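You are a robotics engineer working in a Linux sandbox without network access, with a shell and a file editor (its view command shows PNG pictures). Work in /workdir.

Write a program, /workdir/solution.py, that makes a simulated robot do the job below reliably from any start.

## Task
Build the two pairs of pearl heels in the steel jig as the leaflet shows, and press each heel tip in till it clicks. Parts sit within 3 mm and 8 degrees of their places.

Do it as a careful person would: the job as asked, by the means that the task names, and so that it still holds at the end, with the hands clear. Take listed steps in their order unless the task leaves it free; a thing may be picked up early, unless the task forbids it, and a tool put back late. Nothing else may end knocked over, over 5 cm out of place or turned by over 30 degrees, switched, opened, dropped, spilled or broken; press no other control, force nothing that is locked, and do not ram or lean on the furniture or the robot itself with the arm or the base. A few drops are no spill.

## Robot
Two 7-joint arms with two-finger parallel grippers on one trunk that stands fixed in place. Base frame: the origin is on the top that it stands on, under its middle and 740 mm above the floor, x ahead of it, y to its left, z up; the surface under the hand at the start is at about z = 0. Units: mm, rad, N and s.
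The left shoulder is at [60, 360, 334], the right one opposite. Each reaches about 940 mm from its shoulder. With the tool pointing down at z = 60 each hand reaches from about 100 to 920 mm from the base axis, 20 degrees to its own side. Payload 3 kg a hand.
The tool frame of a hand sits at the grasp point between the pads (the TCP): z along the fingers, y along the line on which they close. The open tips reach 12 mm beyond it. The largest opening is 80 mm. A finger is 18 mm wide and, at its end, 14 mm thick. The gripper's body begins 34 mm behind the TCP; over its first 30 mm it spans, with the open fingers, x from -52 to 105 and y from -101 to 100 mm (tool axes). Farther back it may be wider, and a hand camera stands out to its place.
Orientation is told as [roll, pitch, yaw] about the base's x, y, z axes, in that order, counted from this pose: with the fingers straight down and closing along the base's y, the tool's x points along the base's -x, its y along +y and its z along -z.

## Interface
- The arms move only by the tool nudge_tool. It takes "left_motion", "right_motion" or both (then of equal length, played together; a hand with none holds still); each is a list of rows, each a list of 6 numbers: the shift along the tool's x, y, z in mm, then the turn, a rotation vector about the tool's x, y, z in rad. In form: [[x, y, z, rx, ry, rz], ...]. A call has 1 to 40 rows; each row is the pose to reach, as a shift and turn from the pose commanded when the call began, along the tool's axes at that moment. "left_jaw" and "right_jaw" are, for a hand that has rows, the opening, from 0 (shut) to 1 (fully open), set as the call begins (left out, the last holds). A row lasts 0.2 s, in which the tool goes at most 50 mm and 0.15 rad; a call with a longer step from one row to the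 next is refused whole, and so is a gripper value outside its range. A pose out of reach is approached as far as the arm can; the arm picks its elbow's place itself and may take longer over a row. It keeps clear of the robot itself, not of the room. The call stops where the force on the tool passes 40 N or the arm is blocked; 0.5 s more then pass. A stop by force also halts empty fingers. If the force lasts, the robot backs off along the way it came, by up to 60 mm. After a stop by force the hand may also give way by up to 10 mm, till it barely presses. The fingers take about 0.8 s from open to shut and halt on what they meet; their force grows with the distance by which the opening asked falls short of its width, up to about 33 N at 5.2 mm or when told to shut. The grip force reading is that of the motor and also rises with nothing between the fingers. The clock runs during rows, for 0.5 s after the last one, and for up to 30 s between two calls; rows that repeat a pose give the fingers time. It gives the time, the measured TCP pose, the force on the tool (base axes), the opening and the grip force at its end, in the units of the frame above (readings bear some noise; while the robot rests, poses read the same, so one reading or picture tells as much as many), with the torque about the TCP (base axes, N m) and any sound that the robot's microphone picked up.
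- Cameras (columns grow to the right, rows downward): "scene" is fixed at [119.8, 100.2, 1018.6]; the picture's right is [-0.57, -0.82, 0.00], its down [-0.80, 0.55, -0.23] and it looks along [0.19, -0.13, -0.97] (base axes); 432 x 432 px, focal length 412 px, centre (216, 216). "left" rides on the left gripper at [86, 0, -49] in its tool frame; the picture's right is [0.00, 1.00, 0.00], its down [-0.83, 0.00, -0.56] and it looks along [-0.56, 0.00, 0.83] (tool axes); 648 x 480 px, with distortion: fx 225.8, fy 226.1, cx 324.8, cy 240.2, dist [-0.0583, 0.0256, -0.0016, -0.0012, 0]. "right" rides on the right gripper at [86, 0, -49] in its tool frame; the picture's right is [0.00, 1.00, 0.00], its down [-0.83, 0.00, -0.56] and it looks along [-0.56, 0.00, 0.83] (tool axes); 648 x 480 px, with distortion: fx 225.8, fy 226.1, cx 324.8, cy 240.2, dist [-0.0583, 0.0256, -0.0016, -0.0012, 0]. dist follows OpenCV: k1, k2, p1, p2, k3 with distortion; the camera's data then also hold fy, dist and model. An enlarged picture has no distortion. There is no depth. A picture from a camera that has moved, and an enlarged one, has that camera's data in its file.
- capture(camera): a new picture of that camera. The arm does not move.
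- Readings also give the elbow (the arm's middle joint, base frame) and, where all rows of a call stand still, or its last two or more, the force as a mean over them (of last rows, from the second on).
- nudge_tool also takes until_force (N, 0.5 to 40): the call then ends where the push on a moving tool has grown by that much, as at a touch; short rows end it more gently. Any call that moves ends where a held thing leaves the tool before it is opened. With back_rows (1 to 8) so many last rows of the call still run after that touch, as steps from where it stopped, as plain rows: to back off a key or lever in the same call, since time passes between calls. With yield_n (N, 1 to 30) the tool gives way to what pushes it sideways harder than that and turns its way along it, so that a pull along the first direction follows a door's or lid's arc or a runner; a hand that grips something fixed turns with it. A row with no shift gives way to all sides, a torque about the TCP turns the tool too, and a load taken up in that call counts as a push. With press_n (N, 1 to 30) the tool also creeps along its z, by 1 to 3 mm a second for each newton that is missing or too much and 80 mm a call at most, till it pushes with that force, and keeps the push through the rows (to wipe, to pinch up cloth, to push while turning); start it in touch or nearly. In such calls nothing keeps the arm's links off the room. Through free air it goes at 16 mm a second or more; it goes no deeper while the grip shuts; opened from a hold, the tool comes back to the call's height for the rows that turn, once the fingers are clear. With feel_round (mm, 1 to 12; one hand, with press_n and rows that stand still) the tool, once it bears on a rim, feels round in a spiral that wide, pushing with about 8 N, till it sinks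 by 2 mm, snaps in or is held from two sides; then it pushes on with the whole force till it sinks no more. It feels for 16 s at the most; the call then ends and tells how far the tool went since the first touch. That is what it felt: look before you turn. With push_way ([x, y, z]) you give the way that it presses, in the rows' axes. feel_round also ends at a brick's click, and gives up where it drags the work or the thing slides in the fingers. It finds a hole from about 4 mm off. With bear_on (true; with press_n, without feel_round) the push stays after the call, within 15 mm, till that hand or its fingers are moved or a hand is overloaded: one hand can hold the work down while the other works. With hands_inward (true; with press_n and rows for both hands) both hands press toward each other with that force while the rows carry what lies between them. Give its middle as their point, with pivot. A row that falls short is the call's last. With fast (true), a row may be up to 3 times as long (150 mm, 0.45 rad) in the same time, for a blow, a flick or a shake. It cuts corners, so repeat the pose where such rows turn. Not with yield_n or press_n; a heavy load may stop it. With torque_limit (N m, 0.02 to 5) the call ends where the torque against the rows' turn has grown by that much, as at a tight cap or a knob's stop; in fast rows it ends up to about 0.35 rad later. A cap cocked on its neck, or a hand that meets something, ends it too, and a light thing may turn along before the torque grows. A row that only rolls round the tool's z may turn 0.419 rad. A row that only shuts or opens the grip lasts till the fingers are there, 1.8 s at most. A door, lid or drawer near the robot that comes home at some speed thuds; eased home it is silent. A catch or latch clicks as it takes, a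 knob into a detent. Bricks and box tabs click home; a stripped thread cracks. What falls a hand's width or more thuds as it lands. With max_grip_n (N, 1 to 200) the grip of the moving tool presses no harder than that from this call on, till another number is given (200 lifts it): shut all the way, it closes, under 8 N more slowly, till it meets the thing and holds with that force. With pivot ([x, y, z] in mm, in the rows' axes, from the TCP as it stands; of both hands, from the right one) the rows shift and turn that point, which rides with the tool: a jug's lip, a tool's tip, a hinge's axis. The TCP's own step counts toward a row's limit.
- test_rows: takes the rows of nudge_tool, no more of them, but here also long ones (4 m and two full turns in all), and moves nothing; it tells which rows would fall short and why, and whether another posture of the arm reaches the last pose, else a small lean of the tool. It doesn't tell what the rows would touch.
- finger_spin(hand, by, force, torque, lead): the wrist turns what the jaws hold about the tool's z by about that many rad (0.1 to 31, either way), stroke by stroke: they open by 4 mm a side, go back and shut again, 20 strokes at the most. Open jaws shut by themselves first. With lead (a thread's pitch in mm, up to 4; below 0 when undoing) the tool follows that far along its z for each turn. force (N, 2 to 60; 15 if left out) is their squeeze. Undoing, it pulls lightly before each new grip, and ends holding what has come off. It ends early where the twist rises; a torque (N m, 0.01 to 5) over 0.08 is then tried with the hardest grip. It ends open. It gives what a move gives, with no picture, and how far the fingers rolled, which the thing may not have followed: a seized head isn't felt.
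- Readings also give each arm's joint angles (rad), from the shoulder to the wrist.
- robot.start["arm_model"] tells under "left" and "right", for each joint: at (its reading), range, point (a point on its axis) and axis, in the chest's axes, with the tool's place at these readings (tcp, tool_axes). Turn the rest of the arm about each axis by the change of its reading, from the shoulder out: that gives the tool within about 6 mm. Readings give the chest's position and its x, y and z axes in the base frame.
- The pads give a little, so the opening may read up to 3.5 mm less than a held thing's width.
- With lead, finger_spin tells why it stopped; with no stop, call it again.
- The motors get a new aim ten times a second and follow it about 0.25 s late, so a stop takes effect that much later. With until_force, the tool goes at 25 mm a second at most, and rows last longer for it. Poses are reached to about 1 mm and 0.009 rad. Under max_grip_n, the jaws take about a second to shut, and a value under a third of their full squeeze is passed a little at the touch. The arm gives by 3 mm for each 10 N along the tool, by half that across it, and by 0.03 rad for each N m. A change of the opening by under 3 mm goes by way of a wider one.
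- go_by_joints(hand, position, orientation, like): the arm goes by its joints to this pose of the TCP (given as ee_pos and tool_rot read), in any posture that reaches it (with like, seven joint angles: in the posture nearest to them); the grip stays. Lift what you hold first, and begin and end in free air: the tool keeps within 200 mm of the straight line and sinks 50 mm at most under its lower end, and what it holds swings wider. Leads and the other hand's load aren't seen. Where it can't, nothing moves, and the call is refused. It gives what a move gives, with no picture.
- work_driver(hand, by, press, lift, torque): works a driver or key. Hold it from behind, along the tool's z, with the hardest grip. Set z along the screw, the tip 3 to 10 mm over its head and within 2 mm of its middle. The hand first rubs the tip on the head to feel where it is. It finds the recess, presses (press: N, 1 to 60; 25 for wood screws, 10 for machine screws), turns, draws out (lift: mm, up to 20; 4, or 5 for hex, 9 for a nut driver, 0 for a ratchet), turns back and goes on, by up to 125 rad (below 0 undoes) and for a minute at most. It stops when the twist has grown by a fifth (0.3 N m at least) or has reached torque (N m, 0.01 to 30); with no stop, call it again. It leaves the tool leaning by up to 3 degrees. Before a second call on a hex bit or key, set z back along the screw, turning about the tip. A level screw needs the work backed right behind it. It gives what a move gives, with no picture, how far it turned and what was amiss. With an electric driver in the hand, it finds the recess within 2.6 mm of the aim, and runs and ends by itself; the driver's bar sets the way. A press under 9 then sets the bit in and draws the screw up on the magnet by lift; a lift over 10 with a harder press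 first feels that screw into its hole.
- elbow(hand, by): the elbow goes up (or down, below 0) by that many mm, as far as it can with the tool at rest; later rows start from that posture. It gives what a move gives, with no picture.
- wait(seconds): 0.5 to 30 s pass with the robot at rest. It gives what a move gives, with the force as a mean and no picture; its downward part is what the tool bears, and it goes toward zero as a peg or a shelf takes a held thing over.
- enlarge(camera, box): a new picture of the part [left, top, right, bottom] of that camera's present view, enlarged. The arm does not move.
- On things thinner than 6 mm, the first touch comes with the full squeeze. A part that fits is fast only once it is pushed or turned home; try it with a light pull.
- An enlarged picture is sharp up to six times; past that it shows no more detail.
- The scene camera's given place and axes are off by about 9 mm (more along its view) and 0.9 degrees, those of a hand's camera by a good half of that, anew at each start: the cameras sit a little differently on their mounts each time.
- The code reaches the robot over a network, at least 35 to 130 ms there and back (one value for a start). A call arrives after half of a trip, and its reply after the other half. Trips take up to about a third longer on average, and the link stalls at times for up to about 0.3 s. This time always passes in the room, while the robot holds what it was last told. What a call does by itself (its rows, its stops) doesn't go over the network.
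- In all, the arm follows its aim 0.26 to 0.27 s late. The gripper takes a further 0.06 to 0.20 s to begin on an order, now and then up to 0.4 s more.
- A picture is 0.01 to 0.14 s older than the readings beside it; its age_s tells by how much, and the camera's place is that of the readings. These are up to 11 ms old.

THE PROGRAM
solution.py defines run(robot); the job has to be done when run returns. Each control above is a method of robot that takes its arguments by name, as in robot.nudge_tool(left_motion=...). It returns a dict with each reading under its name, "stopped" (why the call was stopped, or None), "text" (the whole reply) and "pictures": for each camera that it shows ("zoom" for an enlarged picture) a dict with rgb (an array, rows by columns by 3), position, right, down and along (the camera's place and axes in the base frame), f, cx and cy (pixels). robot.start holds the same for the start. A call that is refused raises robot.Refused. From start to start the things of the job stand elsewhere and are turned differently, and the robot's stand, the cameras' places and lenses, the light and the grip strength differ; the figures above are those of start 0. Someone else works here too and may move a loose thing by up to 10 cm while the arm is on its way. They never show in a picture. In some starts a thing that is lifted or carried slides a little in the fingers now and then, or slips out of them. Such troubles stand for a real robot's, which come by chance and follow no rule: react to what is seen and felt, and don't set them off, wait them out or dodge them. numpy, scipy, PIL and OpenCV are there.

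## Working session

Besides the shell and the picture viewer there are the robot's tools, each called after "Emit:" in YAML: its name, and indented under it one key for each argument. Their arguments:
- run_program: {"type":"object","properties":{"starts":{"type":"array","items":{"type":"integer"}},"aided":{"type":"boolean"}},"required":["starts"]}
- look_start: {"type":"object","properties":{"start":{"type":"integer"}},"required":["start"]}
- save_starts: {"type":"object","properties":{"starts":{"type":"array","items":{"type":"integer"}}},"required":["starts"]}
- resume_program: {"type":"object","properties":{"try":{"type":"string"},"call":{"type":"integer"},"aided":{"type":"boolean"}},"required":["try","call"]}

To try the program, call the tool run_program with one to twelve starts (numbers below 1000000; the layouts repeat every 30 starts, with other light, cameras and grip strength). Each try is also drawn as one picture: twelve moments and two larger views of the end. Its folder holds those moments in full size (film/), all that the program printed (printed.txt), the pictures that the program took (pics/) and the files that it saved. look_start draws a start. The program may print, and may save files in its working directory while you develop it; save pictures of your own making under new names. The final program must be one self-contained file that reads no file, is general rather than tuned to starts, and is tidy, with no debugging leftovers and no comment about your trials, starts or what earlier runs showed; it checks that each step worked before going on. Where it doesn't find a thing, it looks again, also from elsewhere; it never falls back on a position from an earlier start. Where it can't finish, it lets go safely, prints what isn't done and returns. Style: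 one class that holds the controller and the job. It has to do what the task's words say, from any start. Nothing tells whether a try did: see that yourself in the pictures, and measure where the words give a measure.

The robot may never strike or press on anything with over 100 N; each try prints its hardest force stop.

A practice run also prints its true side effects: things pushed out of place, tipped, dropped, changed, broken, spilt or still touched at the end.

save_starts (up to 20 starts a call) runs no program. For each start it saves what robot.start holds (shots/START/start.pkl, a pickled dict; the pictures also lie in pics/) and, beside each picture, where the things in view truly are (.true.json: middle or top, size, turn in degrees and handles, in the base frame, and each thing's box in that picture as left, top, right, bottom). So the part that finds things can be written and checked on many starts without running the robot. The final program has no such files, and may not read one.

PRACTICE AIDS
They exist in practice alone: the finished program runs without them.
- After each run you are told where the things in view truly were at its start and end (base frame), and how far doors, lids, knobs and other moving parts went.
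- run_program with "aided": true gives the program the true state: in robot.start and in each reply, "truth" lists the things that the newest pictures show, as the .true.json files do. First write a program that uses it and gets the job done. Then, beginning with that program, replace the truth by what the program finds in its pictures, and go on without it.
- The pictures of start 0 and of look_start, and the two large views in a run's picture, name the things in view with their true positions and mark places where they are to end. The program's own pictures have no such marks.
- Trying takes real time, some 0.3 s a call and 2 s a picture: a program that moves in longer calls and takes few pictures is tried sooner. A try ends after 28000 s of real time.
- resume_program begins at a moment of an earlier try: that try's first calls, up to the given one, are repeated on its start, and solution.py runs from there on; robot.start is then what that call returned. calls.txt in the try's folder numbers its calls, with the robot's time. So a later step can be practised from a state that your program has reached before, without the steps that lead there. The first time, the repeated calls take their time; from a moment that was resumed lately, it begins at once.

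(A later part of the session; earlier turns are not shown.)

```bash
cd /workdir && cat src/25_models.py src/30_detect.py
```

```text
def straight(start, end, count):
    """Points along a line; the material lies to its left."""
    start, end = np.array(start, float), np.array(end, float)
    way = unit(end - start)
    points = start + (end - start) * ((np.arange(count) + 0.5) / count)[:, None]
    return points, np.tile([way[1], -way[0]], (count, 1)), np.full(count, np.linalg.norm(end - start) / count)


def hollow(y, radius, count, span=np.pi):
    """Points round a hole on the y axis."""
    azimuth = span * (2 * (np.arange(count) + 0.5) / count - 1)
    around = np.c_[np.cos(azimuth), np.sin(azimuth)]
    return (0, y) + radius * around, -around, np.full(count, 2 * span * radius / count)


def level_edges(*edges):
    """A model out of (outline, z, rise of the two faces' normals, crease, polarity)."""
    table = np.vstack([np.c_[points, np.full(len(points), z), outward, 0 * length, length, np.tile(rest, (len(points), 1))]
                       for (points, outward, length), z, *rest in edges])

    def contour(eye):
        low, high, crease, polarity = table[:, 7:].T
        return edge_points(eye, table[:, :3], table[:, 3:6], low, high, 0 * low, crease > 0) + (polarity, table[:, 6])
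    return contour


def jig_model(pockets=POCKET_YS):
    walls = [straight((-30, 116), (-30, -116), 60), straight((30, -116), (30, 116), 60),
             straight((-28, -116), (28, -116), 14), straight((28, 116), (-28, 116), 14)]
    for y in pockets:
        walls += [hollow(y, POCKET_RADIUS, 40, 2.35), straight((-POCKET_FLAT, y - 10), (-POCKET_FLAT, y + 10), 8)]
    label = [straight((-44.2, 108), (-44.2, 8), 24), straight((-32, 8), (-32, 108), 24),
             straight((-44, 8), (-33, 8), 5), straight((-33, 108), (-44, 108), 5)]
    return level_edges(*[(wall, POCKET_RIM, 0, 90, 0, 1) for wall in walls],
                       *[(wall, POCKET_FLOOR, -1, 1, 1, -1) for wall in walls],
                       *[(side, POCKET_FLOOR - 0.4, 89, 91, 1, 0) for side in label])


def keeper_model():
    x, y, z = KEEPER_HALF
    sides = [straight((-x, y - 8), (-x, 8 - y), 56), straight((x, 8 - y), (x, y - 8), 56),
             straight((8 - x, -y), (x - 8, -y), 10), straight((x - 8, y), (8 - x, y), 10)]
    holes = [hollow(at, 17.1, 32) for at in POCKET_YS]
    eyes = [hollow(at, 4.5, 14) for at in (POST_Y, -POST_Y)]
    return level_edges(*[(edge, z, 0, 90, 1, 0) for edge in sides + holes + eyes],
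                       *[(edge, -z, -90, 0, 0, 0) for edge in sides + holes])


MODELS = {kind: partial(part_contour, shape) for kind, shape in SHAPES.items()}
MODELS.update(keeper=keeper_model(), jig=jig_model())


def held_near(target, shift, lean, spin=0.0):
    """A prior for fit(): the pose lies within `shift` mm (along the target's axes), `lean` and `spin` rad of a target."""
    weights = 1 / np.r_[np.broadcast_to(shift, 3), np.broadcast_to(lean, 2), spin or np.inf]
    axes = target[:3, :3].T

    def equations(poses):
        rows = np.zeros((len(poses), 6, 6))
        rows[:, :3, :3], rows[:, 3:, 3:] = axes, axes
        twist = turn_vector(target[:3, :3] @ np.swapaxes(poses[:, :3, :3], 1, 2)) if spin else np.cross(poses[:, :3, 2], axes[2])
        gap = np.c_[(target[:3, 3] - poses[:, :3, 3]) @ axes.T, twist @ axes.T]
        return rows * weights[:, None], gap * weights
    return equations


def calibrate(views, mount, jig, reaches):
    """The camera's true mount on the tool and the jig's pose, from pictures of the jig taken from several sides."""
    for reach in reaches:
        rows, offset, clarity = [], [], []
        for view in views:
            view.pose = view.tool @ mount
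            found = measure(view, MODELS['jig'], jig[None], reach)
            points, across = carry(inverse(view.pose), found.points), found.across @ view.pose[:3, :3]
            rows.append(np.c_[-across, -np.cross(points, across),
                              found.across, np.cross(found.points - jig[:3, 3], found.across)])
            offset.append(found.offset)
            clarity.append(found.clarity)
        rows, offset, clarity = np.vstack(rows), np.concatenate(offset), np.concatenate(clarity)
        stiffness = np.array([0.2, 0.2, 0.2, 1e4, 1e4, 1e4, 0.01, 0.01, 300, 3e7, 3e7, 100]) * max(1, reach) ** 2
        wanted = np.r_[np.zeros(8), -jig[2, 3], np.cross(jig[:3, 2], UP)[:2], 0]
        miss = offset
        for spread in (0.6, 0.4, 0.3, 0.3):
            weight = clarity / (1 + (miss / (spread * reach)) ** 2) ** 2
            step = np.linalg.solve(rows.T @ (rows * weight[:, None]) + np.diag(stiffness),
                                   rows.T @ (weight * offset) + stiffness * wanted)
            miss = offset - rows @ step
        mount = mount @ frame(step[:3], turn(step[3:6]))
        jig = frame(jig[:3, 3] + step[6:9], turn(step[9:]) @ jig[:3, :3])
    for view in views:
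        view.pose = view.tool @ mount
    return mount, jig, np.mean((clarity > 0.4) & (abs(miss) < 0.3))


def top_view(view, corner, size, pixel, height):
    """The picture laid onto a level plane (rows along x, columns along y), and where it has content."""
    x, y = np.meshgrid(*(start + np.arange(0, length, pixel) for start, length in zip(corner, size)), indexing='ij')
    points = np.stack([x, y, np.full_like(x, height)], -1)
    scale = view.f / np.linalg.norm(view.pose[:3, 3] - points.mean((0, 1)))
    image = cv2.GaussianBlur(view.rgb.astype(np.float32), (0, 0), max(0.4 * pixel * scale, 0.3))
    return sample(image, project(view, points)), unhidden(view, points.reshape(-1, 3)).reshape(x.shape)


def colour_features(rgb):
    """Brightness, greenness and blueness of colours, all as logarithms."""
    red, green, blue = np.moveaxis(np.log(np.asarray(rgb, np.float32) + 12), -1, 0)
    return np.stack([(red + green + blue) / 3, green - (red + blue) / 2 + 0.3 * (blue - red), blue - (red + green) / 2], -1)


def spot_jig(view):
    """The level pose at which the jig's pattern on the green mat best matches a picture, and how well."""
    corner, pixel = np.array([100.0, -800.0]), 2.0
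    image, valid = top_view(view, corner, (520, 1600), pixel, POCKET_RIM)
    features = colour_features(image)
    layers = [np.where(valid, layer, np.median(layer[valid]) if valid.any() else 0).astype(np.float32)
              for layer in (features[..., 0], np.clip(features[..., 1], 0, 0.25))]
    noise = np.random.default_rng(0).normal(0, 0.02, valid.shape).astype(np.float32)
    best = (-1, None)
    for yaw in np.radians(np.arange(-15, 16, 2.5)):
        grid = np.stack(np.meshgrid(np.arange(-70, 71, pixel), np.arange(-174, 175, pixel), indexing='ij'), -1)
        x, y = np.moveaxis(grid @ turn(UP * yaw)[:2, :2], -1, 0)
        steel, nest = (abs(x + 5) < 41) & (abs(y) < 150), (abs(x) < 30) & (abs(y) < 116)
        pocket = (np.hypot(x, abs(abs(y) - 58) - 29) < POCKET_RADIUS) & (x > -POCKET_FLAT)
        patterns = (0.4 + 0.6 * steel - 1.0 * nest + 0.8 * pocket, 1.0 - steel)
        match = sum(cv2.matchTemplate(layer + noise, pattern.astype(np.float32), cv2.TM_CCOEFF_NORMED)
                    for layer, pattern in zip(layers, patterns)) / 2
        if match.max() > best[0]:
            cell = np.array(np.unravel_index(match.argmax(), match.shape))
            best = (match.max(), frame(np.r_[corner + cell * pixel + (70, 174), 0], turn(UP * yaw)))
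    return best


def locate_jig(view):
    """Where the jig seems to be in one picture of a hand's camera, or None."""
    rough = spot_jig(view)[1]
    starts = [rough @ frame((0, y, z)) for y in (-3, 0, 3) for z in (-8, 0, 8)]
    level = held_near(rough, 50, 0.01)
    poses, _, share = fit([view], MODELS['jig'], starts, (6, 4, 3, 2, 1.2, 0.8), level)
    return poses[share.argmax()] if share.max() > 0.45 else None


def rough_calibration(views, seen_at, mount):
    """The shift of the camera's mount and the jig's pose that best explain where it seemed to be."""
    rows = np.vstack([np.c_[-view.tool[:3, :3], np.eye(3)] for view in views] + [np.diag([0.02] * 3 + [0, 0, 1])])
    wanted = np.concatenate([pose[:3, 3] for pose in seen_at] + [np.zeros(6)])
    solution = np.linalg.lstsq(rows, wanted, rcond=None)[0]
    yaw = np.mean([np.arctan2(pose[1, 0], pose[0, 0]) for pose in seen_at])
    return shifted(mount, solution[:3]), frame(solution[3:], turn(UP * yaw))


# ---------------------------------------------------------------- finding the parts

def on_mat(jig, points):
    local = (points - jig[:3, 3]) @ jig[:3, :3]
    return (abs(local[..., :2]) < MAT_HALF).all(-1)


def resting_height(kind, axes):
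    """How high a part's origin lies over a level support, for each direction of its axis."""
    z, r = np.transpose(SHAPES[kind].outer)
    rise = axes[:, 2:]
    return (r * np.sqrt(np.maximum(1 - rise ** 2, 0)) - z * rise).max(1)


def resting(kind, jig, slack):
    """A prior for fit(): the part rests on the mat or the table, to within `slack` mm."""
    def equations(poses):
        rows = np.zeros((len(poses), 1, 6))
        rows[:, 0, 2] = 1 / slack
        height = MAT_TOP * on_mat(jig, poses[:, :3, 3]) + resting_height(kind, poses[:, :3, 2])
        return rows, (height - poses[:, 2, 3])[:, None] / slack
    return equations


def upright(kind, jig):
    """A prior for fit(): the part stands on the mat or the table."""
    def equations(poses):
        rows = np.zeros((len(poses), 3, 6))
        rows[:, 0, 2], rows[:, 1, 3], rows[:, 2, 4] = 1 / 0.1, 1 / 0.002, 1 / 0.002
        height = MAT_TOP * on_mat(jig, poses[:, :3, 3]) - SHAPES[kind].bottom
        return rows, np.c_[(height - poses[:, 2, 3]) / 0.1, np.cross(poses[:, :3, 2], UP)[:, :2] / 0.002]
    return equations


def middle_of(kind, pose):
    return pose[..., :3, 3] + pose[..., :3, 2] * (SHAPES[kind].middle if kind in SHAPES else 0)


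def poses_on_sight(kind, view, pixels, axes, jig):
    """Poses of a resting part, with each of these axes, whose middle shows at one of the pixels."""
    rotations, middle = np.array([swing(UP, axis) for axis in axes]), SHAPES[kind].middle
    poses = []
    for pixel in pixels:
        support = MAT_TOP * on_mat(jig, on_level(view, pixel, 15))
        heights = support + resting_height(kind, axes) + middle * axes[:, 2]
        poses.append(frame(on_level(view, pixel, heights[:, None]) - middle * axes, rotations))
    return np.concatenate(poses)


def best_fit(views, kind, starts, prior, reaches=(5, 3.5, 2, 1.2, 0.8, 0.6)):
    """The best of many start poses, drawn onto the pictures; the poorer ones are dropped on the way."""
    poses = np.array(starts).reshape(-1, 4, 4)
    for count, reach in enumerate(reaches):
        if kind == 'block' and count == len(reaches) - 3:
            poses = np.concatenate([poses[:3] @ frame(rotation=turn(UP * yaw)) for yaw in np.arange(12) * np.pi / 6])
        poses, explained, share = fit(views, MODELS[kind], poses, [reach] * (1 + (count >= len(reaches) - 3)), prior)
        order = np.argsort(-explained * share)[:max(len(poses) // (1 + (count > 0) * 2), 4)]
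        poses, explained, share = poses[order], explained[order], share[order]
    return Record(kind=kind, pose=poses[0], share=share[0], merit=explained[0] * share[0] / len(views))


def tilted_axes(kind):
    axes = sphere_directions(120)
    return axes[axes[:, 2] > {'ring': 0.0, 'pearl': 0.0, 'block': -0.5, 'tip': -1.0}[kind]]


def outline_mask(view, solids, grow):
    """The pixels that the solids cover, each grown by `grow` mm."""
    mask = np.zeros(view.rgb.shape[:2], np.uint8)
    around = np.arange(16) * np.pi / 8
    for solid in solids:
        section = np.c_[np.cos(around), np.sin(around)] if solid.round else np.array([(1, 1), (1, -1), (-1, -1), (-1, 1)])
        corners = carry(solid.pose, np.vstack([np.c_[section, np.full(len(section), z)] for z in (-1, 1)]) * (solid.half + grow))
        pixels = np.clip(project(view, corners), -2e4, 2e4)
        cv2.fillConvexPoly(mask, cv2.convexHull(pixels.astype(np.int32)), 1)
    return mask > 0


def busy_spots(view, jig, known):
    """Pixels round which the picture has edges that the mat, the table and the known solids don't account for."""
    rows, columns = view.rgb.shape[:2]
    grid = np.stack(np.meshgrid(np.arange(columns), np.arange(rows)), -1)
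    ground = on_level(view, grid, MAT_TOP)
    scale = view.f / np.linalg.norm(ground[rows // 2, columns // 2] - view.pose[:3, 3])
    image, sigma = smoothed(view, 0.7 * scale)
    slopes = np.stack([cv2.Sobel(image, cv2.CV_32F, *order) for order in ((1, 0), (0, 1))], -1) * sigma / 4
    power = (slopes ** 2).mean(2).sum(-1)
    local = (ground - jig[:3, 3]) @ jig[:3, :3]
    outside = (abs(local[..., :2]) - MAT_HALF).max(-1)
    table = (on_level(view, grid, 0) - jig[:3, 3]) @ jig[:3, :3]
    border = (outside > -8.5) & ((abs(table[..., :2]) - MAT_HALF).max(-1) < 6)
    bench = (local[..., 0] > -345) & (local[..., 0] < 300) & (abs(local[..., 1]) < 560)
    clear = unhidden(view, ground[::4, ::4].reshape(-1, 3)).reshape(ground[::4, ::4].shape[:2])
    clear = cv2.resize(cv2.erode(clear.astype(np.uint8), np.ones((5, 5))), (columns, rows)) > 0
    busy = power ** 2 / (power ** 2 + 3.0 ** 4) * (bench & clear & ~border & ~outline_mask(view, known, 2.5))
    busy = cv2.GaussianBlur(busy.astype(np.float32), (0, 0), 8 * scale)
    peaks = (busy > 0.09) & (busy == cv2.dilate(busy, np.ones((int(14 * scale) | 1,) * 2)))
    return grid[peaks][np.argsort(-busy[peaks])]


def surface_colour(view, found):
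    """The median colour of a part's sides, as colour_features() gives it."""
    z, r = np.transpose(SHAPES[found.kind].outer)
    heights, around = np.meshgrid(np.linspace(z[0], min(z[-1], 20), 12) * 0.85, np.arange(24) * np.pi / 12)
    radii = 0.85 * np.interp(heights, z, r)
    points = carry(found.pose, np.stack([radii * np.cos(around), radii * np.sin(around), heights], -1).reshape(-1, 3))
    points = points[unhidden(view, points)]
    return np.median(colour_features(sample(view.rgb, project(view, points))), 0) if len(points) else np.zeros(3)


def identify(view, pixel, jig, kinds):
    """The part that best explains the picture round a pixel."""
    scale = view.f / np.linalg.norm(on_level(view, pixel, 15) - view.pose[:3, 3])
    around = pixel + 7 * scale * np.array([(0, 0), (1, 0), (0.5, 0.87), (-0.5, 0.87), (-1, 0), (-0.5, -0.87), (0.5, -0.87)])
    found = [best_fit([view], kind, poses_on_sight(kind, view, around, UP[None], jig), upright(kind, jig)) for kind in kinds]
    best = max(found, key=lambda one: one.merit)
    if best.share < 0.8:
        found = [best_fit([view], kind, poses_on_sight(kind, view, around[:1], tilted_axes(kind), jig), resting(kind, jig, 3))
                 for kind in kinds]
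        best = max([best] + found, key=lambda one: one.merit * (1.1 if one is best else 1))
    return best
```

```bash
cd /workdir && cat src/40_arm.py src/50_core.py
```

```text
# ---------------------------------------------------------------- arm, hand and room
# The robot is modelled by balls (x, y, z, radius), the room by boxes and upright cylinders.

def finger_balls(opening):
    tip = [(x, y, z, 2.0) for x in (-7, 0, 7) for y in (2, 7, 12) for z in (10, 3, -4)]
    shank = [(x, y, z, 5.5) for x in (-5, 5) for y, z in ((11, -11), (15, -19), (20, -27))]
    one = np.array(tip + shank) + (0, opening / 2, 0, 0)
    return np.vstack([one, one * (1, -1, 1, 1)])


HAND_BALLS = np.array(
    [(x, y, -41, 7) for x in (-14, 0, 14) for y in np.linspace(-94, 94, 19)]
    + [(0, y, z, 23) for y in np.linspace(-79, 79, 9) for z in (-60, -88)]
    + [(x, y, z, 8) for x in (-45, -32) for y in (-10, 0, 10) for z in (-53, -77)]
    + [(92, y, -63, 20) for y in (-4, 4)] + [(65, 0, -78, 9), (45, 0, -88, 9)]
    + [(0, 0, z, 48) for z in (-135, -175, -215, -250)] + [(0, y, -132, 26) for y in (-72, 72)], float)
HAND_HULL = np.vstack([HAND_BALLS[HAND_BALLS[:, 3] >= 20], [(0, y, z, 16) for y in (-45, 0, 45) for z in (-2, -25)],
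                       [(0, y, -48, 18) for y in (-86, 86)], [(-36, 0, -65, 20)]])
TRUNK_BALLS = np.array([(0, 0, z, 42) for z in range(60, 1100, 40)] + [(0, 0, 15, 52)], float)


def hand_screens(opening):
    """Boxes, in the tool's frame, that hide things from the hand's camera."""
    side = opening / 2
    boxes = [((-9.6, side - 0.5, -7), (9.6, side + 15, 12.6)), ((-11, side + 5, -18), (11, side + 22, -5)),
             ((-11, side + 10, -40), (11, side + 29, -17))]
    boxes += [((a[0], -b[1], a[2]), (b[0], -a[1], b[2])) for a, b in boxes]
    return np.array(boxes + [((-23, -103, -110), (23, 103, -33))], float)


def make_arm(model, chest):
    """Joint axes and balls of one arm at its start posture."""
    points, axes = carry(chest, np.array(model['point'])), unit(model['axis']) @ chest[:3, :3].T
    tool = chest @ frame(model['tcp'], Rotation.from_matrix(np.transpose(model['tool_axes'])).as_matrix())
    shoulder, elbow, wrist = points[1], points[3], points[5]
    upper, fore = unit(points[2] - shoulder), axes[4] * np.sign(axes[4] @ (wrist - elbow))
    balls = [(0, shoulder * (1, 1, 0) + (x, 0, z), r)
             for x, z, r in ((-2, 15, 76), (-70, 30, 85), (0, 75, 66), (0, 130, 60), (0, 180, 60), (0, 230, 62), (0, 280, 64))]
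    balls += [(0, shoulder * (1, 1, 0) + (x, y, 5), 24) for x in (-5, -35) for y in (-72, 72)]
    balls += [(1, shoulder + axes[1] * side, 60) for side in (-68, 0, 68)]
    balls += [(2, shoulder + upper * along, 60) for along in (70, 130, 190, 250)]
    balls += [(3, elbow + axes[3] * side, 60) for side in (-52, 52)]
    balls += [(5, wrist - fore * back + axes[5] * side, r) for back, side, r in (
        (340, 0, 60), (280, 0, 56), (225, 0, 54), (165, 45, 42), (110, 72, 36), (55, 80, 40), (0, 78, 52))]
    balls += [(6, wrist, 54), (6, (wrist + tool[:3, 3] - WRIST * tool[:3, 2]) / 2, 52)]
    link, centre, radius = (np.array(column) for column in zip(*balls))
    low, high = np.transpose(model['range'])
    return Record(at=np.array(model['at']), low=low, high=high, points=points, axes=axes, tool=tool, base=shoulder * (1, 1, 0),
                  link=link, centre=centre, radius=radius.astype(float), yaw_sign=np.sign(axes[0, 2]))


def link_poses(arm, joints):
    """How each link (n, 8) has moved from the start posture."""
    links = [np.tile(np.eye(4), (len(joints), 1, 1))]
    for k in range(7):
        skew = np.cross(np.eye(3), arm.axes[k])
        angle = (joints[:, k] - arm.at[k])[:, None, None]
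        rotation = np.eye(3) + np.sin(angle) * skew + (1 - np.cos(angle)) * (skew @ skew)
        links.append(links[-1] @ frame(arm.points[k] - rotation @ arm.points[k], rotation))
    return np.stack(links, 1)


def tool_pose(arm, joints):
    return link_poses(arm, np.atleast_2d(joints))[:, 7] @ arm.tool


def arm_balls(arm, joints):
    """Centres of the arm's balls (n, m, 3) and the tool's poses."""
    links = link_poses(arm, np.atleast_2d(joints))
    moved = links[:, arm.link]
    return np.einsum('nmij,mj->nmi', moved[..., :3, :3], arm.centre) + moved[..., :3, 3], links[:, 7] @ arm.tool


def solve_joints(arm, goals, joints, rounds=30, margin=0.06):
    """Joint angles for the goals, from the given ones on, and which goals they reach."""
    joints = np.array(joints, float)
    for _ in range(rounds + 1):
        links = link_poses(arm, joints)
        tool = links[:, 7] @ arm.tool
        error = np.c_[(goals[..., :3, 3] - tool[:, :3, 3]) / 300,
                      turn_vector(goals[..., :3, :3] @ np.swapaxes(tool[:, :3, :3], 1, 2))]
        if abs(error).max() < 2e-4:
            break
        axes = np.einsum('nkij,kj->nki', links[:, :7, :3, :3], arm.axes)
        points = np.einsum('nkij,kj->nki', links[:, :7, :3, :3], arm.points) + links[:, :7, :3, 3]
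        columns = np.concatenate([np.cross(axes, tool[:, None, :3, 3] - points) / 300, axes], 2)
        for _ in range(2):
            step = (columns @ np.linalg.solve(np.swapaxes(columns, 1, 2) @ columns + 4e-4 * np.eye(6), error[..., None]))[..., 0]
            stuck = ((joints <= arm.low + margin) & (step < 0)) | ((joints >= arm.high - margin) & (step > 0))
            if not stuck.any():
                break
            columns = columns * ~stuck[..., None]
        step /= np.maximum(1, abs(step).max(1, keepdims=True) / 0.5)
        joints = np.clip(joints + step, arm.low + margin, arm.high - margin)
    return joints, np.linalg.norm(error, axis=1) < 3e-3


def joint_seeds(arm, tools, swivel):
    """Rough joint angles for tool poses, with the elbow swung aside by `swivel`."""
    wrist = tools[:, :3, 3] - WRIST * tools[:, :3, 2] - arm.base
    reach = np.hypot(wrist[:, 0], wrist[:, 1])
    seeds = np.zeros((len(tools), 7))
    seeds[:, 1] = np.interp(reach, (150, 400, 750), (-0.2, 0.2, 1.1)) - np.clip(wrist[:, 2] - 330, 0, 400) / 450
    seeds[:, 3] = np.interp(np.linalg.norm(wrist - (0, 0, 334), axis=1), (200, 450, 720), (2.95, 2.25, 0.8))
    seeds[:, 0], seeds[:, 2] = arm.yaw_sign * np.arctan2(wrist[:, 1], wrist[:, 0]) - swivel, swivel
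    seeds[:, 5] = np.pi - seeds[:, 1] - seeds[:, 3]
    axes = tool_pose(arm, seeds)[:, :3, :3]
    spin = arm.yaw_sign * np.arctan2(dot(tools[:, :3, 0], axes[..., 1]), dot(tools[:, :3, 0], axes[..., 0]))
    middle = (arm.low[6] + arm.high[6]) / 2
    seeds[:, 6] = (spin - middle + np.pi) % (2 * np.pi) - np.pi + middle
    return np.clip(seeds, arm.low + 0.1, arm.high - 0.1)


def strain(arm, joints):
    """A cost for postures near the joints' ends, stretched out or twisted."""
    slack = np.minimum(joints - arm.low, arm.high - joints)
    return (12 * (np.maximum(0.4 - slack, 0) ** 2).sum(1) + 4 * np.maximum(1.1 - joints[:, 3], 0) ** 2
            + 0.15 * abs(joints[:, 2]) + 0.1 * abs(joints[:, 4]))


def robot_balls(arm, joints):
    """Arm and hand as few balls: centres (n, m, 3), radii and the link of each."""
    centres, tools = arm_balls(arm, joints)
    return (np.concatenate([centres, carry(tools, HAND_HULL[:, :3])], 1), np.r_[arm.radius, HAND_HULL[:, 3]],
            np.r_[arm.link, np.full(len(HAND_HULL), 7)])


def ball_gaps(centres, radii, others, other_radii):
    """The smallest gap between two sets of balls, for each posture."""
    squares = dot(centres, centres)[..., None] + dot(others, others)[..., None, :] - 2 * centres @ np.swapaxes(others, -1, -2)
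    return (np.sqrt(np.maximum(squares, 0)) - radii[:, None] - other_radii).min((-1, -2))


def box(pose, low, high):
    low, high = np.array(low, float), np.array(high, float)
    return Record(pose=pose @ frame((low + high) / 2), half=(high - low) / 2, round=False)


def cylinder(pose, radius, low, high):
    return Record(pose=pose @ frame(UP * (low + high) / 2), half=np.array([radius, radius, (high - low) / 2]), round=True)


def solids_of(kind, pose):
    if kind == 'keeper':
        return [box(pose, -KEEPER_HALF, KEEPER_HALF)]
    tiers = {'block': [(21.7, 0, 10), (18.5, 10, 16), (14.5, 16, 21), (12.5, 21, SHOULDER), (4, SHOULDER, TUBE_TOP)],
             'ring': [(12.5, -3.75, 3.75)], 'pearl': [(15, -7, 7), (12.5, -13, 13)],
             'tip': [(9, -5.5, 6), (1.6, -17.4, -5.5)], 'clutter': [(16, -15, 15)]}[kind]
    return [cylinder(pose, *tier) for tier in tiers]


def balls_of(kind):
    """Balls that stand for a carried thing, in its own frame."""
    if kind == 'keeper':
        return np.array([(x, y, 0, 6) for x in (-21, 0, 21) for y in np.linspace(-141, 141, 19)], float)
    return np.array({'block': [(14 * np.cos(a), 14 * np.sin(a), 7, 8) for a in np.arange(8) * np.pi / 4],
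                     'ring': [(8 * np.cos(a), 8 * np.sin(a), 0, 4.5) for a in np.arange(8) * np.pi / 4],
                     'pearl': [(0, 0, 0, 15)], 'tip': [(0, 0, 0, 10), (0, 0, -14, 3.5)]}[kind], float)


def room_gaps(solids, centres, radii):
    """The smallest gap between balls (n, m, 3) and the solids or the table, for each of the n; at most 40 mm."""
    gaps = np.minimum(centres[..., 2] - radii, 40.0)
    low, high = centres.min((0, 1)) - radii.max() - 40, centres.max((0, 1)) + radii.max() + 40
    for solid in solids:
        middle, extent = solid.pose[:3, 3], abs(solid.pose[:3, :3]) @ solid.half
        if (middle + extent < low).any() or (middle - extent > high).any():
            continue
        near = (abs(centres - middle) < extent + 40 + radii[:, None]).all(-1)
        local = abs((centres[near] - middle) @ solid.pose[:3, :3])
        excess = np.c_[np.hypot(local[:, 0], local[:, 1]), local[:, 2]] - solid.half[1:] if solid.round else local - solid.half
        distance = np.linalg.norm(np.maximum(excess, 0), axis=1) + np.minimum(excess.max(1), 0)
        gaps[near] = np.minimum(gaps[near], distance - np.broadcast_to(radii, near.shape)[near])
    return gaps.min(1)


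def fixtures(jig):
    """What stands fixed on the mat and behind it: jig, tip rack, pegs, the keeper's spacers and the leaflet."""
    leaflet = jig @ frame((170, -14, 0), turn((0, 0.35, 0)))
    solids = [box(jig, (-46, -150, 0), (36, 150, POCKET_FLOOR)), box(jig, (-30, -116, 0), (30, 116, POCKET_RIM)),
              box(jig, (-122, -95, 0), (-98, 95, 21)), box(leaflet, (0, -218, 0), (12, 218, 285))]
    for y in (POST_Y, -POST_Y):
        solids += [cylinder(jig @ frame((0, y, 0)), 8, 0, POST_SHOULDER), cylinder(jig @ frame((0, y, 0)), 4, 0, POST_TOP),
                   box(jig, (93, y * 0.83 - 7, 0), (137, y * 0.83 + 7, 21))]
    return solids + [cylinder(jig @ frame((-105, y, 0)), 3.2, 0, 17) for y in (-280, -210, 210, 280)]


def robot_feet(arms):
    return [cylinder(np.eye(4), 52, 0, 20), cylinder(np.eye(4), 42, 0, 150)] + [
        solid for arm in arms for solid in (cylinder(frame(arm.base), 73, 0, 30), cylinder(frame(arm.base), 60, 0, 200),
                                            box(frame(arm.base), (-150, -95, 0), (20, 95, 20)))]


def surroundings(jig):
    """The mat, the back of the leaflet, the wall and the bench beside the mat."""
    return [box(jig, np.r_[-MAT_HALF, 0], np.r_[MAT_HALF, MAT_TOP]), box(jig, (262, -232, 0), (370, 204, 262)),
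            box(jig, (370, -1500, 0), (900, 1500, 1500)), box(jig, (30, 540, 0), (400, 1500, 230)),
            box(jig, (-400, 500, 0), (400, 1500, 15))]


def line_of_poses(start, goal, stride):
    """Poses along a straight move, the start left out."""
    shift, spin = goal[:3, 3] - start[:3, 3], turn_vector(goal[:3, :3] @ start[:3, :3].T)
    count = int(np.ceil(max(np.linalg.norm(shift) / stride, np.linalg.norm(spin) / 0.1, 1)))
    shares = np.arange(1, count + 1)[:, None] / count
    return frame(start[:3, 3] + shares * shift, turn(shares * spin) @ start[:3, :3])


def joint_line(arm, start, goal):
    """Postures along a straight move of the joints, some 20 mm apart at the hand."""
    places = tool_pose(arm, np.linspace(start, goal, 7))[:, :3, 3]
    length = np.linalg.norm(np.diff(places, axis=0), axis=1).sum() + 110 * abs(goal - start)[4:].sum()
    return np.linspace(start, goal, int(length / 20) + 3)


def short_legs(arm, start, goal):
    """A straight move of the joints, cut up so that the tool keeps near a straight line in each leg."""
    places = tool_pose(arm, np.linspace(start, goal, 9))[:, :3, 3]
    bow = np.linalg.norm(places - np.linspace(places[0], places[-1], 9), axis=1).max()
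    if bow < 130 and places[:, 2].min() > min(places[0, 2], places[-1, 2]) - 30:
        return [goal]
    return short_legs(arm, start, (start + goal) / 2) + short_legs(arm, (start + goal) / 2, goal)


def via_postures(arm, start, goal):
    """Raised, drawn back and opened variants of the postures between two."""
    vias = []
    for between in np.linspace(start, goal, 5):
        for back, unfold in ((0.15, 0), (0.35, 0), (0.7, 0), (0.5, -0.4), (0, 0.3), (0.2, 0.3), (0.3, 0.8), (0.9, 0.3)):
            raised = between - np.array([0, back, 0, unfold, 0, -back - unfold, 0])
            level = np.array([raised[0] + raised[2], raised[1], 0, raised[3], 0, np.pi - raised[1] - raised[3], raised[6]])
            vias += [raised, level]
    return np.clip(vias, arm.low + 0.15, arm.high - 0.15)


def viewing_pose(mount, point, offset, yaw):
    """The tool pose that puts the camera at `offset` from a point and shows that point clear of the fingers."""
    level = tool_axes(yaw=yaw)
    sight = mount[:3, :3] @ unit((0, -0.2, 1))
    axes = swing(level @ sight, -unit(offset)) @ level
    return frame(point + offset - axes @ mount[:3, 3], axes)


class Setback(Exception):
    """A step did not work as planned."""


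class HeelBuilder:
    """Controls both arms and does the job."""

    def __init__(self, robot):
        self.robot, self.reading = robot, robot.start
        chest = frame(self.reading['chest position'], np.transpose(self.reading['chest axes']))
        self.arms = {hand: make_arm(self.reading['arm_model'][hand], chest) for hand in HANDS}
        self.aim = {hand: self.tool(hand) for hand in HANDS}
        self.lens = {hand: self.reading['pictures'][hand] for hand in HANDS}
        self.mount = {hand: inverse(self.tool(hand)) @ camera_pose(self.lens[hand]) for hand in HANDS}
        self.calibrated = set()
        self.jig = None
        self.things = []
        self.held = None

    # ------------------------------------------------------------ readings and moves

    def tool(self, hand):
        return frame(self.reading[f'{hand}_ee_pos'], tool_axes(*self.reading[f'{hand}_tool_rot']))

    def joints(self, hand):
        return np.array(self.reading[f'{hand}_joint angles'], float)

    def opening(self, hand):
        return float(self.reading[f'{hand}_width'])

    def rows(self, hand, poses):
        steps = inverse(self.aim[hand]) @ poses
        return np.c_[steps[:, :3, 3], turn_vector(steps[:, :3, :3])].tolist()

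    def nudge(self, hand, poses, opening=None, **options):
        """Run the tool through the poses. Returns why it stopped early, or None."""
        if opening is not None:
            options[f'{hand}_jaw'] = float(np.clip(opening / WIDE_OPEN, 0, 1))
        for first in range(0, len(poses), 40):
            chunk = np.array(poses[first:first + 40])
            self.reading = self.robot.nudge_tool(**{f'{hand}_motion': self.rows(hand, chunk)}, **options)
            if self.reading['stopped']:
                self.aim[hand] = self.tool(hand)
                return self.reading['stopped']
            self.aim[hand] = chunk[-1]
        return None

    def glide(self, hand, goal, stride=25.0, opening=None, **options):
        """Move the tool in a straight line, `stride` mm a row."""
        return self.nudge(hand, line_of_poses(self.aim[hand], goal, stride), opening, **options)

    def set_fingers(self, hand, opening, **options):
        self.nudge(hand, [self.aim[hand]], opening, **options)

    def reaches(self, hand, poses):
        """Whether the arm could follow straight lines through these poses."""
        return f'{hand} hand would fall short' not in self.robot.test_rows(**{f'{hand}_motion': self.rows(hand, np.array(poses))})

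    # ------------------------------------------------------------ postures and routes

    def solids(self, without=None):
        things = [thing for thing in self.things if thing is not without and thing is not self.held]
        return fixtures(self.jig) + surroundings(self.jig) + [solid for thing in things for solid in solids_of(thing.kind, thing.pose)]

    def robot_gaps(self, hand, joints, other_joints=None):
        """For each posture, the smallest gap of the arm to itself, the trunk and the other arm."""
        other = HANDS[hand == 'left']
        centres, radii, links = robot_balls(self.arms[hand], joints)
        others, other_radii, _ = robot_balls(self.arms[other], self.joints(other) if other_joints is None else other_joints)
        fixed, fixed_radii = np.vstack([others[0], TRUNK_BALLS[:, :3]]), np.r_[other_radii + 5, TRUNK_BALLS[:, 3]]
        return np.minimum(ball_gaps(centres[:, links >= 2], radii[links >= 2], fixed, fixed_radii),
                          ball_gaps(centres[:, links >= 6], radii[links >= 6], centres[:, links <= 2], radii[links <= 2]))

    def hand_gaps(self, tools, opening, grip=None):
        """For each tool pose, the smallest gap of the hand and its load to the room and to wherever parts may lie."""
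        balls = np.vstack([HAND_BALLS, finger_balls(opening)])
        if self.held:
            load = balls_of(self.held.kind)
            balls = np.vstack([balls, np.c_[carry(self.held.grip, load[:, :3]), load[:, 3]]])
        bench = box(self.jig, (-400, -540, 0), (200, 540, 70))
        return room_gaps(self.solids() + [bench], carry(tools, balls[:, :3]), balls[:, 3])

    def arm_gaps(self, hand, joints):
        arm = self.arms[hand]
        return room_gaps(self.solids(), arm_balls(arm, joints)[0][:, arm.link >= 3], arm.radius[arm.link >= 3])

    def postures(self, hand, tools, other_joints=None):
        """The best joint angles for each tool pose, and their cost; it is infinite where none is clear."""
        arm, count = self.arms[hand], len(tools)
        best, costs = np.zeros((count, 7)), np.full(count, np.inf)
        for swivel in (0.0, 0.8, -0.8):
            open_ = np.flatnonzero((costs > 0.4) & (np.linalg.norm(tools[:, :3, 3] - WRIST * tools[:, :3, 2] - arm.points[1], axis=1) < 800))
            if not len(open_):
                break
            joints, solved = solve_joints(arm, tools[open_], joint_seeds(arm, tools[open_], swivel))
            gaps = np.minimum(self.robot_gaps(hand, joints, other_joints), self.arm_gaps(hand, joints) - 10)
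            cost = np.where(solved & (gaps > 3), strain(arm, joints) + 2 * np.maximum(1 - gaps / 45, 0) ** 2, np.inf)
            better = cost < costs[open_]
            best[open_[better]], costs[open_[better]] = joints[better], cost[better]
        return best, costs

    def route(self, hand, goal):
        """Postures that lead to the goal's by clear, straight moves of the joints; None where there is no way."""
        arm, start, opening = self.arms[hand], self.joints(hand), self.opening(hand)

        def gaps(joints):
            room = np.minimum(self.hand_gaps(tool_pose(arm, joints), opening), self.arm_gaps(hand, joints))
            return np.c_[room, self.robot_gaps(hand, joints)]

        wanted = np.minimum(gaps(np.array([start, goal])).min(0) - 3, (25, 20))
        nodes = np.array([start, goal])
        if (gaps(joint_line(arm, start, goal)) < wanted).any():
            vias = via_postures(arm, start, goal)
            nodes = np.vstack([nodes, vias[(gaps(vias) > wanted + 5).all(1)]])
        spans = np.linalg.norm((nodes[:, None] - nodes) * JOINT_WEIGHTS, axis=2) + 0.3
        queue, came_from, checks = [(0.0, 0.0, 0, 0)], {}, 0
        while queue and checks < 400:
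            _, cost, node, parent = heapq.heappop(queue)
            if node in came_from:
                continue
            checks += 1
            if node and len(nodes) > 2 and (gaps(joint_line(arm, nodes[parent], nodes[node])) < wanted).any():
                continue
            came_from[node] = parent
            if node == 1:
                path = [1]
                while path[0]:
                    path.insert(0, came_from[path[0]])
                return [joints for a, b in zip(path, path[1:]) for joints in short_legs(arm, nodes[a], nodes[b])]
            for other in set(range(len(nodes))) - set(came_from):
                total = cost + spans[node, other]
                heapq.heappush(queue, (total + 1.5 * spans[other, 1], total, other, node))
        return None

    def travel(self, hand, joints, goal=None):
        """Go through free air to a posture; `goal` is the exact tool pose wanted there. Tells whether it got there."""
        legs = self.route(hand, joints)
        if legs is None:
            return False
        poses = tool_pose(self.arms[hand], np.array(legs))
        if goal is not None:
            poses[-1] = goal
        for leg, pose in zip(legs, poses):
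            angles = Rotation.from_matrix(pose[:3, :3] @ TOOL_DOWN).as_euler('xyz')
            try:
                self.reading = self.robot.go_by_joints(hand=hand, position=pose[:3, 3].tolist(),
                                                       orientation=angles.tolist(), like=leg.tolist())
            except self.robot.Refused:
                return False
            if self.reading['stopped']:
                self.aim[hand] = self.tool(hand)
                return False
            self.aim[hand] = pose
        return True

    def travel_to_best(self, hand, tools, costs):
        """Go to the cheapest of these tool poses that can be reached. Returns its index, or None."""
        joints, effort = self.postures(hand, tools)
        costs = costs + effort + 0.15 * np.linalg.norm((joints - self.joints(hand)) * JOINT_WEIGHTS, axis=1)
        costs[self.hand_gaps(tools, self.opening(hand)) < 15] = np.inf
        for k in np.argsort(costs)[:5]:
            if np.isfinite(costs[k]) and self.travel(hand, joints[k], tools[k]):
                return k
        return None

    def use(self, hand):
        """Park the other arm, high and leaning back."""
        other = HANDS[hand == 'left']
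        if abs(self.joints(other) - PARKED).max() > 0.3 and not self.travel(other, PARKED):
            raise Setback(f'the {other} arm cannot be parked')

    # ------------------------------------------------------------ sight

    def look(self, hand, point, radius):
        """An enlarged picture of the hand's camera that shows `radius` mm round a point."""
        lens, tool = self.lens[hand], self.tool(hand)
        rows, columns = lens['rgb'].shape[:2]
        local = carry(inverse(tool @ self.mount[hand]), np.array([point], float))[0]
        slope = local[:2] / max(local[2], 10)
        square = min(slope @ slope, 2.0)
        middle = (lens['cx'], lens['cy']) + lens['f'] * slope * (1 + lens['dist'][0] * square + lens['dist'][1] * square ** 2)
        half = np.array([columns, rows]) * np.clip(lens['f'] * radius * np.sqrt(1 + square) / max(local[2], 10) / rows, 1 / 12, 0.45)
        middle = np.clip(middle, half, (columns, rows) - half)
        picture = self.robot.enlarge(camera=hand, box=np.r_[middle - half, middle + half].astype(int).tolist())['pictures']['zoom']
        return make_view(picture, tool @ self.mount[hand], tool, self.opening(hand))

    def stand_over(self, hand, point, distance, side=UP, yaw=None, spread=0.35):
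        """Bring the hand's camera to that distance from a point, on the given side of it or near that side."""
        sides = sphere_directions(400)
        sides = np.vstack([unit(side), sides[angle_between(sides, side) < spread]])
        yaws = np.arange(12) * np.pi / 6 if yaw is None else yaw + np.array([0, -0.3, 0.3])
        tools = np.array([viewing_pose(self.mount[hand], point, one * distance, angle) for one in sides for angle in yaws])
        costs = np.repeat(3 * angle_between(sides, side), len(yaws)) + 0.8 * angle_between(tools[:, :3, 2], -UP) ** 2
        return self.travel_to_best(hand, tools, costs) is not None

    def calibrate(self, hand):
        """Find how the hand's camera sits on the tool, and the jig's exact pose."""
        heading = np.arctan2(*(self.jig[:3, 3] - self.arms[hand].base)[1::-1])
        views, seen_at = [], []
        for y, yaw, side in CALIBRATION_VIEWS:
            point = carry(self.jig, np.array([(0, y, POCKET_RIM)]))[0]
            if self.stand_over(hand, point, 200, turn(UP * heading) @ side, heading + yaw, 0.3):
                view = self.look(hand, point * 0.4 + (self.jig[:3, 3] + UP * POCKET_RIM) * 0.6, 125)
                pose = locate_jig(view)
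                if pose is not None:
                    views.append(view)
                    seen_at.append(pose)
        if len(views) < 3:
            raise Setback('the jig is not seen from enough sides')
        mount, jig, quality = calibrate(views, *rough_calibration(views, seen_at, self.mount[hand]), (2.5, 1.5, 0.8, 0.5, 0.4))
        if quality < 0.6:
            raise Setback(f'the {hand} camera does not agree with the jig')
        self.mount[hand], self.jig = mount, jig
        self.calibrated.add(hand)
        return views
```

```bash
cd /workdir && cat dev.py w/spy.py w/e1.py mk.sh py tr.py
```

```text
import glob,pickle
exec(''.join(open(f).read() for f in sorted(glob.glob('/workdir/src/*.py'))))
M0=turn([-0.4688,-0.4677,1.5205])
def oldview(z,p,R,off=(-4.32,.49,6.34),rv=(-.0025,.0015,.0042)):
    tool=frame(p,R)
    return Record(rgb=z['rgb'],f=z['f'],centre=np.array([z['cx'],z['cy']])-.5,pose=tool@frame(np.array([86,0,-49.])+off,M0@turn(rv)),tool=None,screens=[],blurs={})
def draw(view,model,pose,im=None,S=1,reach=.3):
    if im is None: im=cv2.resize(view.rgb[:,:,::-1],None,fx=S,fy=S,interpolation=cv2.INTER_CUBIC)
    m=measure(view,model,pose[None],reach)
    for (u,v),o,c in zip((project(view,m.points)+.5)*S-.5,m.offset,m.clarity):
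        cv2.circle(im,(int(round(u*16)),int(round(v*16))),22,(0,255,0) if c>.4 and abs(o)<.5*reach else (0,0,255),-1,cv2.LINE_AA,4)
    return im
def grid(ims,n,out,flip=True,scale=1):
    H=max(i.shape[0] for i in ims);W=max(i.shape[1] for i in ims)
    ims=[cv2.copyMakeBorder(np.ascontiguousarray(i[::-1,::-1] if flip else i),0,H-i.shape[0],0,W-i.shape[1],0) for i in ims]
    while len(ims)%n: ims.append(np.zeros_like(ims[0]))
    im=np.vstack([np.hstack(ims[i:i+n]) for i in range(0,len(ims),n)])
    cv2.imwrite(out,im if scale==1 else cv2.resize(im,None,fx=scale,fy=scale,interpolation=cv2.INTER_AREA))
def load_survey(run):
    d=pickle.load(open(run+'/log.pkl','rb')); S=[v for k,h,v,t in d['log'] if k=='survey']; T={}
    for k,h,v,t in d['log']:
        if t:
            for cam in (t.values() if isinstance(t,dict) else [t]):
                for x in (cam['things'] if isinstance(cam,dict) else cam): T[(x['name'],tuple(x['centre']))]=x
    return d['jig'],S,list(T.values())
def solid_lines(view,solids,im):
    for s in solids:
        m=outline_mask(view,[s],0).astype(np.uint8)
        cv2.drawContours(im,cv2.findContours(m,cv2.RETR_LIST,cv2.CHAIN_APPROX_NONE)[0],-1,(0,255,255),1)
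    return im
ARMS=[Record(base=np.array([60.,y,0])) for y in (360,-360)]
KIND={'heel block':'block','crystal ring':'ring','pearl':'pearl','heel tip':'tip','keeper plate':'keeper','heel leaflet':'leaflet'}
def kind_of(name): return [v for k,v in KIND.items() if k in name][:1] and [v for k,v in KIND.items() if k in name][0] or name


import pickle, time, io, sys
np.set_printoptions(precision=3, suppress=True, linewidth=200)
LOGF = open('log.txt', 'w')
def log(*a): print(*a, file=LOGF, flush=True)
class Spy:
    def __init__(s, robot):
        s.r, s.start, s.Refused, s.n, s.truth, s.all = robot, robot.start, robot.Refused, 0, None, {}
    def __getattr__(s, name):
        def call(**kw):
            s.n += 1
            try: r = getattr(s.r, name)(**kw)
            except s.r.Refused as e:
                log(s.n, name, 'REFUSED', e, {k: (np.round(v, 3).tolist() if k != 'hand' else v) for k, v in kw.items() if 'motion' not in k}); raise
            s.truth = r.get('truth')
            if name == 'test_rows' and 'short' in r['text']: log(s.n, r['text'])
            if name in ('go_by_joints', 'nudge_tool', 'wait'):
                h = kw.get('hand') or ('left' if 'left_motion' in kw else 'right')
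                extra = {k: v for k, v in r.items() if k not in ('t', 'text', 'pictures', 'stopped', 'truth') and not k.startswith(('left', 'right', 'chest'))}
                log(s.n, name[:5], h[0], 't', r['t'], r[h + '_ee_pos'], r[h + '_tool_rot'], 'F', r[h + '_contact_force'], 'w', r[h + '_width'], r[h + '_finger_force'],
                    {k: (round(v, 2) if isinstance(v, float) else v) for k, v in kw.items() if 'motion' not in k and k not in ('hand', 'position', 'orientation', 'like')} or '', r['stopped'] or '', extra or '')
            return r
        return call
def slim(v):
    return Record(**{**vars(v), 'blurs': {}})
def run(robot):
    spy = Spy(robot); b = HeelBuilder(spy); L = []
    pic = robot.start['pictures']['scene']
    score, b.jig = spot_jig(make_view(pic, camera_pose(pic)))
    for h in HANDS:
        b.glide(h, shifted(b.aim[h], UP * max(380 - b.aim[h][2, 3], 0)), 40)
    h = 'left' if b.jig[1, 3] > 0 else 'right'
    b.use(h); b.calibrate(h); jig = b.jig
    known = fixtures(jig) + solids_of('keeper', jig @ frame((115, 0, 25))) + robot_feet(b.arms.values())
    done = []
    for k, y in enumerate((-337, -112, 112, 337)):
        for x in (-190, 55)[::1 - 2 * (k % 2)]:
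            p = carry(b.jig, np.array([[x, y, 10.]]))[0]
            ok = b.stand_over(h, p, 340)
            v = b.look(h, p, 175); L.append(('survey', h, slim(v), spy.truth))
            for px in busy_spots(v, jig, known):
                q = on_level(v, px, 15)
                if abs((q - p)[:2]).max() > 150 or any(np.linalg.norm(q - d) < 28 for d in done): continue
                done.append(q)
                z = slim(b.look(h, q, 45)); z.spot = q; L.append(('zoom', h, z, None))
    p = carry(b.jig, np.array([[115, 0, 25.]]))[0]
    b.stand_over(h, p, 330, (-0.3, 0, 1)); L.append(('keeper', h, slim(b.look(h, p, 190)), None))
    pickle.dump(dict(log=L, jig=b.jig, mount=b.mount), open('log.pkl', 'wb'))
    print(len(done))
#!/bin/bash
# usage: mk.sh [extra dev files...]
cd /workdir; cat src/*.py "$@" > solution.py; python -c "import ast;ast.parse(open('solution.py').read())"; wc -l solution.py
#!/bin/bash
PYTHONPATH=$PYTHONPATH:/workdir exec python "$@"
import json,sys
for i in map(int,sys.argv[1:]):
    seen={}
    for c in ('scene','left','right'):
        for t in json.load(open(f'shots/{i}/pics/000_{c}.true.json'))['things']:
            seen[(t['name'],tuple(t['centre']))]=t
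    print('---',i,len(seen))
    for k in sorted(seen):
        t=seen[k]
        ex={a:b for a,b in t.items() if a not in('name','centre','size','yaw','tilt','foot_top_z','box')}
        print(t['name'],t['centre'],t['size'],t['yaw'],t['tilt'],t['foot_top_z'],ex or '')
```

View /workdir/start0/pics/000_scene.png

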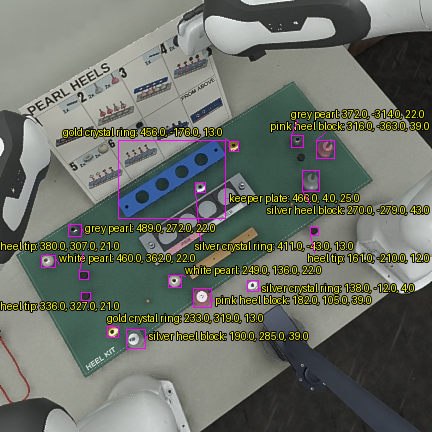

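```bash
cd /workdir && ./py tr.py 0 5 12 && ls v | head -50
```

```text
--- 0 16
gold crystal ring [233.0, 319.0, 13.0] [25.0, 25.0, 8.0] -46.0 0 [9.0, 17.0] 
gold crystal ring [456.0, -176.0, 13.0] [25.0, 25.0, 8.0] -65.0 0 [9.0, 17.0] 
grey pearl [372.0, -314.0, 22.0] [29.0, 29.0, 26.0] 0.0 0 [9.0, 35.0] 
grey pearl [489.0, 272.0, 22.0] [29.0, 29.0, 26.0] -122.0 0 [9.0, 35.0] 
heel tip [161.0, -210.0, 12.0] [18.0, 18.0, 23.0] 9.0 0 [0.0, 23.0] 
heel tip [336.0, 327.0, 21.0] [18.0, 18.0, 23.0] -26.0 0 [9.0, 32.0] 
heel tip [380.0, 307.0, 21.0] [18.0, 18.0, 23.0] 134.0 0 [9.0, 32.0] 
keeper plate [466.0, 4.0, 25.0] [292.0, 52.0, 8.0] -90.0 0 [21.0, 29.0] 
pink heel block [182.0, 105.0, 39.0] [44.0, 40.0, 60.0] -4.0 0 [9.0, 69.0] 
pink heel block [316.0, -363.0, 39.0] [44.0, 40.0, 60.0] -67.0 0 [9.0, 69.0] 
silver crystal ring [138.0, -12.0, 4.0] [25.0, 25.0, 8.0] 174.0 0 [0.0, 8.0] 
silver crystal ring [411.0, -43.0, 13.0] [25.0, 25.0, 8.0] -114.0 0 [9.0, 17.0] 
silver heel block [190.0, 285.0, 39.0] [44.0, 40.0, 60.0] -3.0 0 [9.0, 69.0] 
silver heel block [270.0, -279.0, 43.0] [44.0, 40.0, 60.0] -47.0 13 [7.0, 79.0] 
white pearl [249.0, 136.0, 22.0] [29.0, 29.0, 26.0] -73.0 0 [9.0, 35.0] 
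white pearl [460.0, 362.0, 22.0] [29.0, 29.0, 26.0] -112.0 0 [9.0, 35.0] 
--- 5 16
gold crystal ring [465.0, -317.0, 13.0] [25.0, 25.0, 8.0] -159.0 0 [9.0, 17.0] 
gold crystal ring [512.0, 248.0, 13.0] [25.0, 25.0, 8.0] 48.0 0 [9.0, 17.0] 
grey pearl [220.0, 366.0, 22.0] [29.0, 29.0, 26.0] 159.0 0 [9.0, 35.0] 
grey pearl [461.0, -229.0, 22.0] [29.0, 29.0, 26.0] 150.0 0 [9.0, 35.0] 
heel tip [170.0, 156.0, 12.0] [18.0, 18.0, 23.0] 60.0 0 [0.0, 23.0] 
heel tip [192.0, -118.0, 21.0] [18.0, 18.0, 23.0] -68.0 0 [9.0, 32.0] 
heel tip [246.0, -141.0, 21.0] [18.0, 18.0, 23.0] 0.0 0 [9.0, 32.0] 
keeper plate [466.0, 4.0, 25.0] [292.0, 52.0, 8.0] -90.0 0 [21.0, 29.0] 
pink heel block [254.0, -359.0, 39.0] [44.0, 40.0, 60.0] 59.0 0 [9.0, 69.0] 
pink heel block [442.0, 270.0, 39.0] [44.0, 40.0, 60.0] -135.0 0 [9.0, 69.0] 
silver crystal ring [186.0, 217.0, 13.0] [25.0, 25.0, 8.0] -87.0 0 [9.0, 17.0] 
silver crystal ring [335.0, -236.0, 13.0] [25.0, 25.0, 8.0] -143.0 0 [9.0, 17.0] 
silver heel block [161.0, -210.0, 35.0] [44.0, 40.0, 60.0] 24.0 16 [-2.0, 71.0] 
silver heel block [192.0, 263.0, 39.0] [44.0, 40.0, 60.0] -12.0 0 [9.0, 69.0] 
white pearl [100.0, 38.0, 15.0] [29.0, 29.0, 26.0] -58.0 66 [-9.0, 39.0] 
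white pearl [156.0, -29.0, 13.0] [29.0, 29.0, 26.0] 118.0 0 [0.0, 26.0] 
--- 12 16
gold crystal ring [192.0, -309.0, 13.0] [25.0, 25.0, 8.0] 58.0 0 [9.0, 17.0] 
gold crystal ring [351.0, 143.0, 13.0] [25.0, 25.0, 8.0] -117.0 0 [9.0, 17.0] 
grey pearl [448.0, -457.0, 22.0] [29.0, 29.0, 26.0] -49.0 0 [9.0, 35.0] 
heel leaflet [625.0, -111.0, 133.0] [420.0, 193.0, 265.0] -89.0 0 [0.0, 265.0] 
heel tip [234.0, 96.0, 21.0] [18.0, 18.0, 23.0] -145.0 0 [9.0, 32.0] 
heel tip [270.0, -60.0, 18.0] [18.0, 18.0, 23.0] 91.0 90 [7.0, 28.0] 
heel tip [346.0, -306.0, 21.0] [18.0, 18.0, 23.0] 160.0 0 [9.0, 32.0] 
heel tip [467.0, -349.0, 21.0] [18.0, 18.0, 23.0] -20.0 0 [9.0, 32.0] 
keeper plate [466.0, -96.0, 25.0] [292.0, 52.0, 8.0] -90.0 0 [21.0, 29.0] 
pink heel block [286.0, -475.0, 39.0] [44.0, 40.0, 60.0] 155.0 0 [9.0, 69.0] 
pink heel block [389.0, 322.0, 39.0] [44.0, 40.0, 60.0] 50.0 0 [9.0, 69.0] 
silver crystal ring [186.0, -12.0, 13.0] [25.0, 25.0, 8.0] 116.0 0 [9.0, 17.0] 
silver crystal ring [253.0, -261.0, 13.0] [25.0, 25.0, 8.0] -88.0 0 [9.0, 17.0] 
silver heel block [158.0, -242.0, 34.0] [44.0, 40.0, 60.0] 107.0 15 [-1.0, 70.0] 
silver heel block [317.0, 225.0, 39.0] [44.0, 40.0, 60.0] -137.0 0 [9.0, 69.0] 
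white pearl [153.0, -167.0, 13.0] [29.0, 29.0, 26.0] -168.0 0 [0.0, 26.0] 
a.png
b.png
m0.png
m1.png
```

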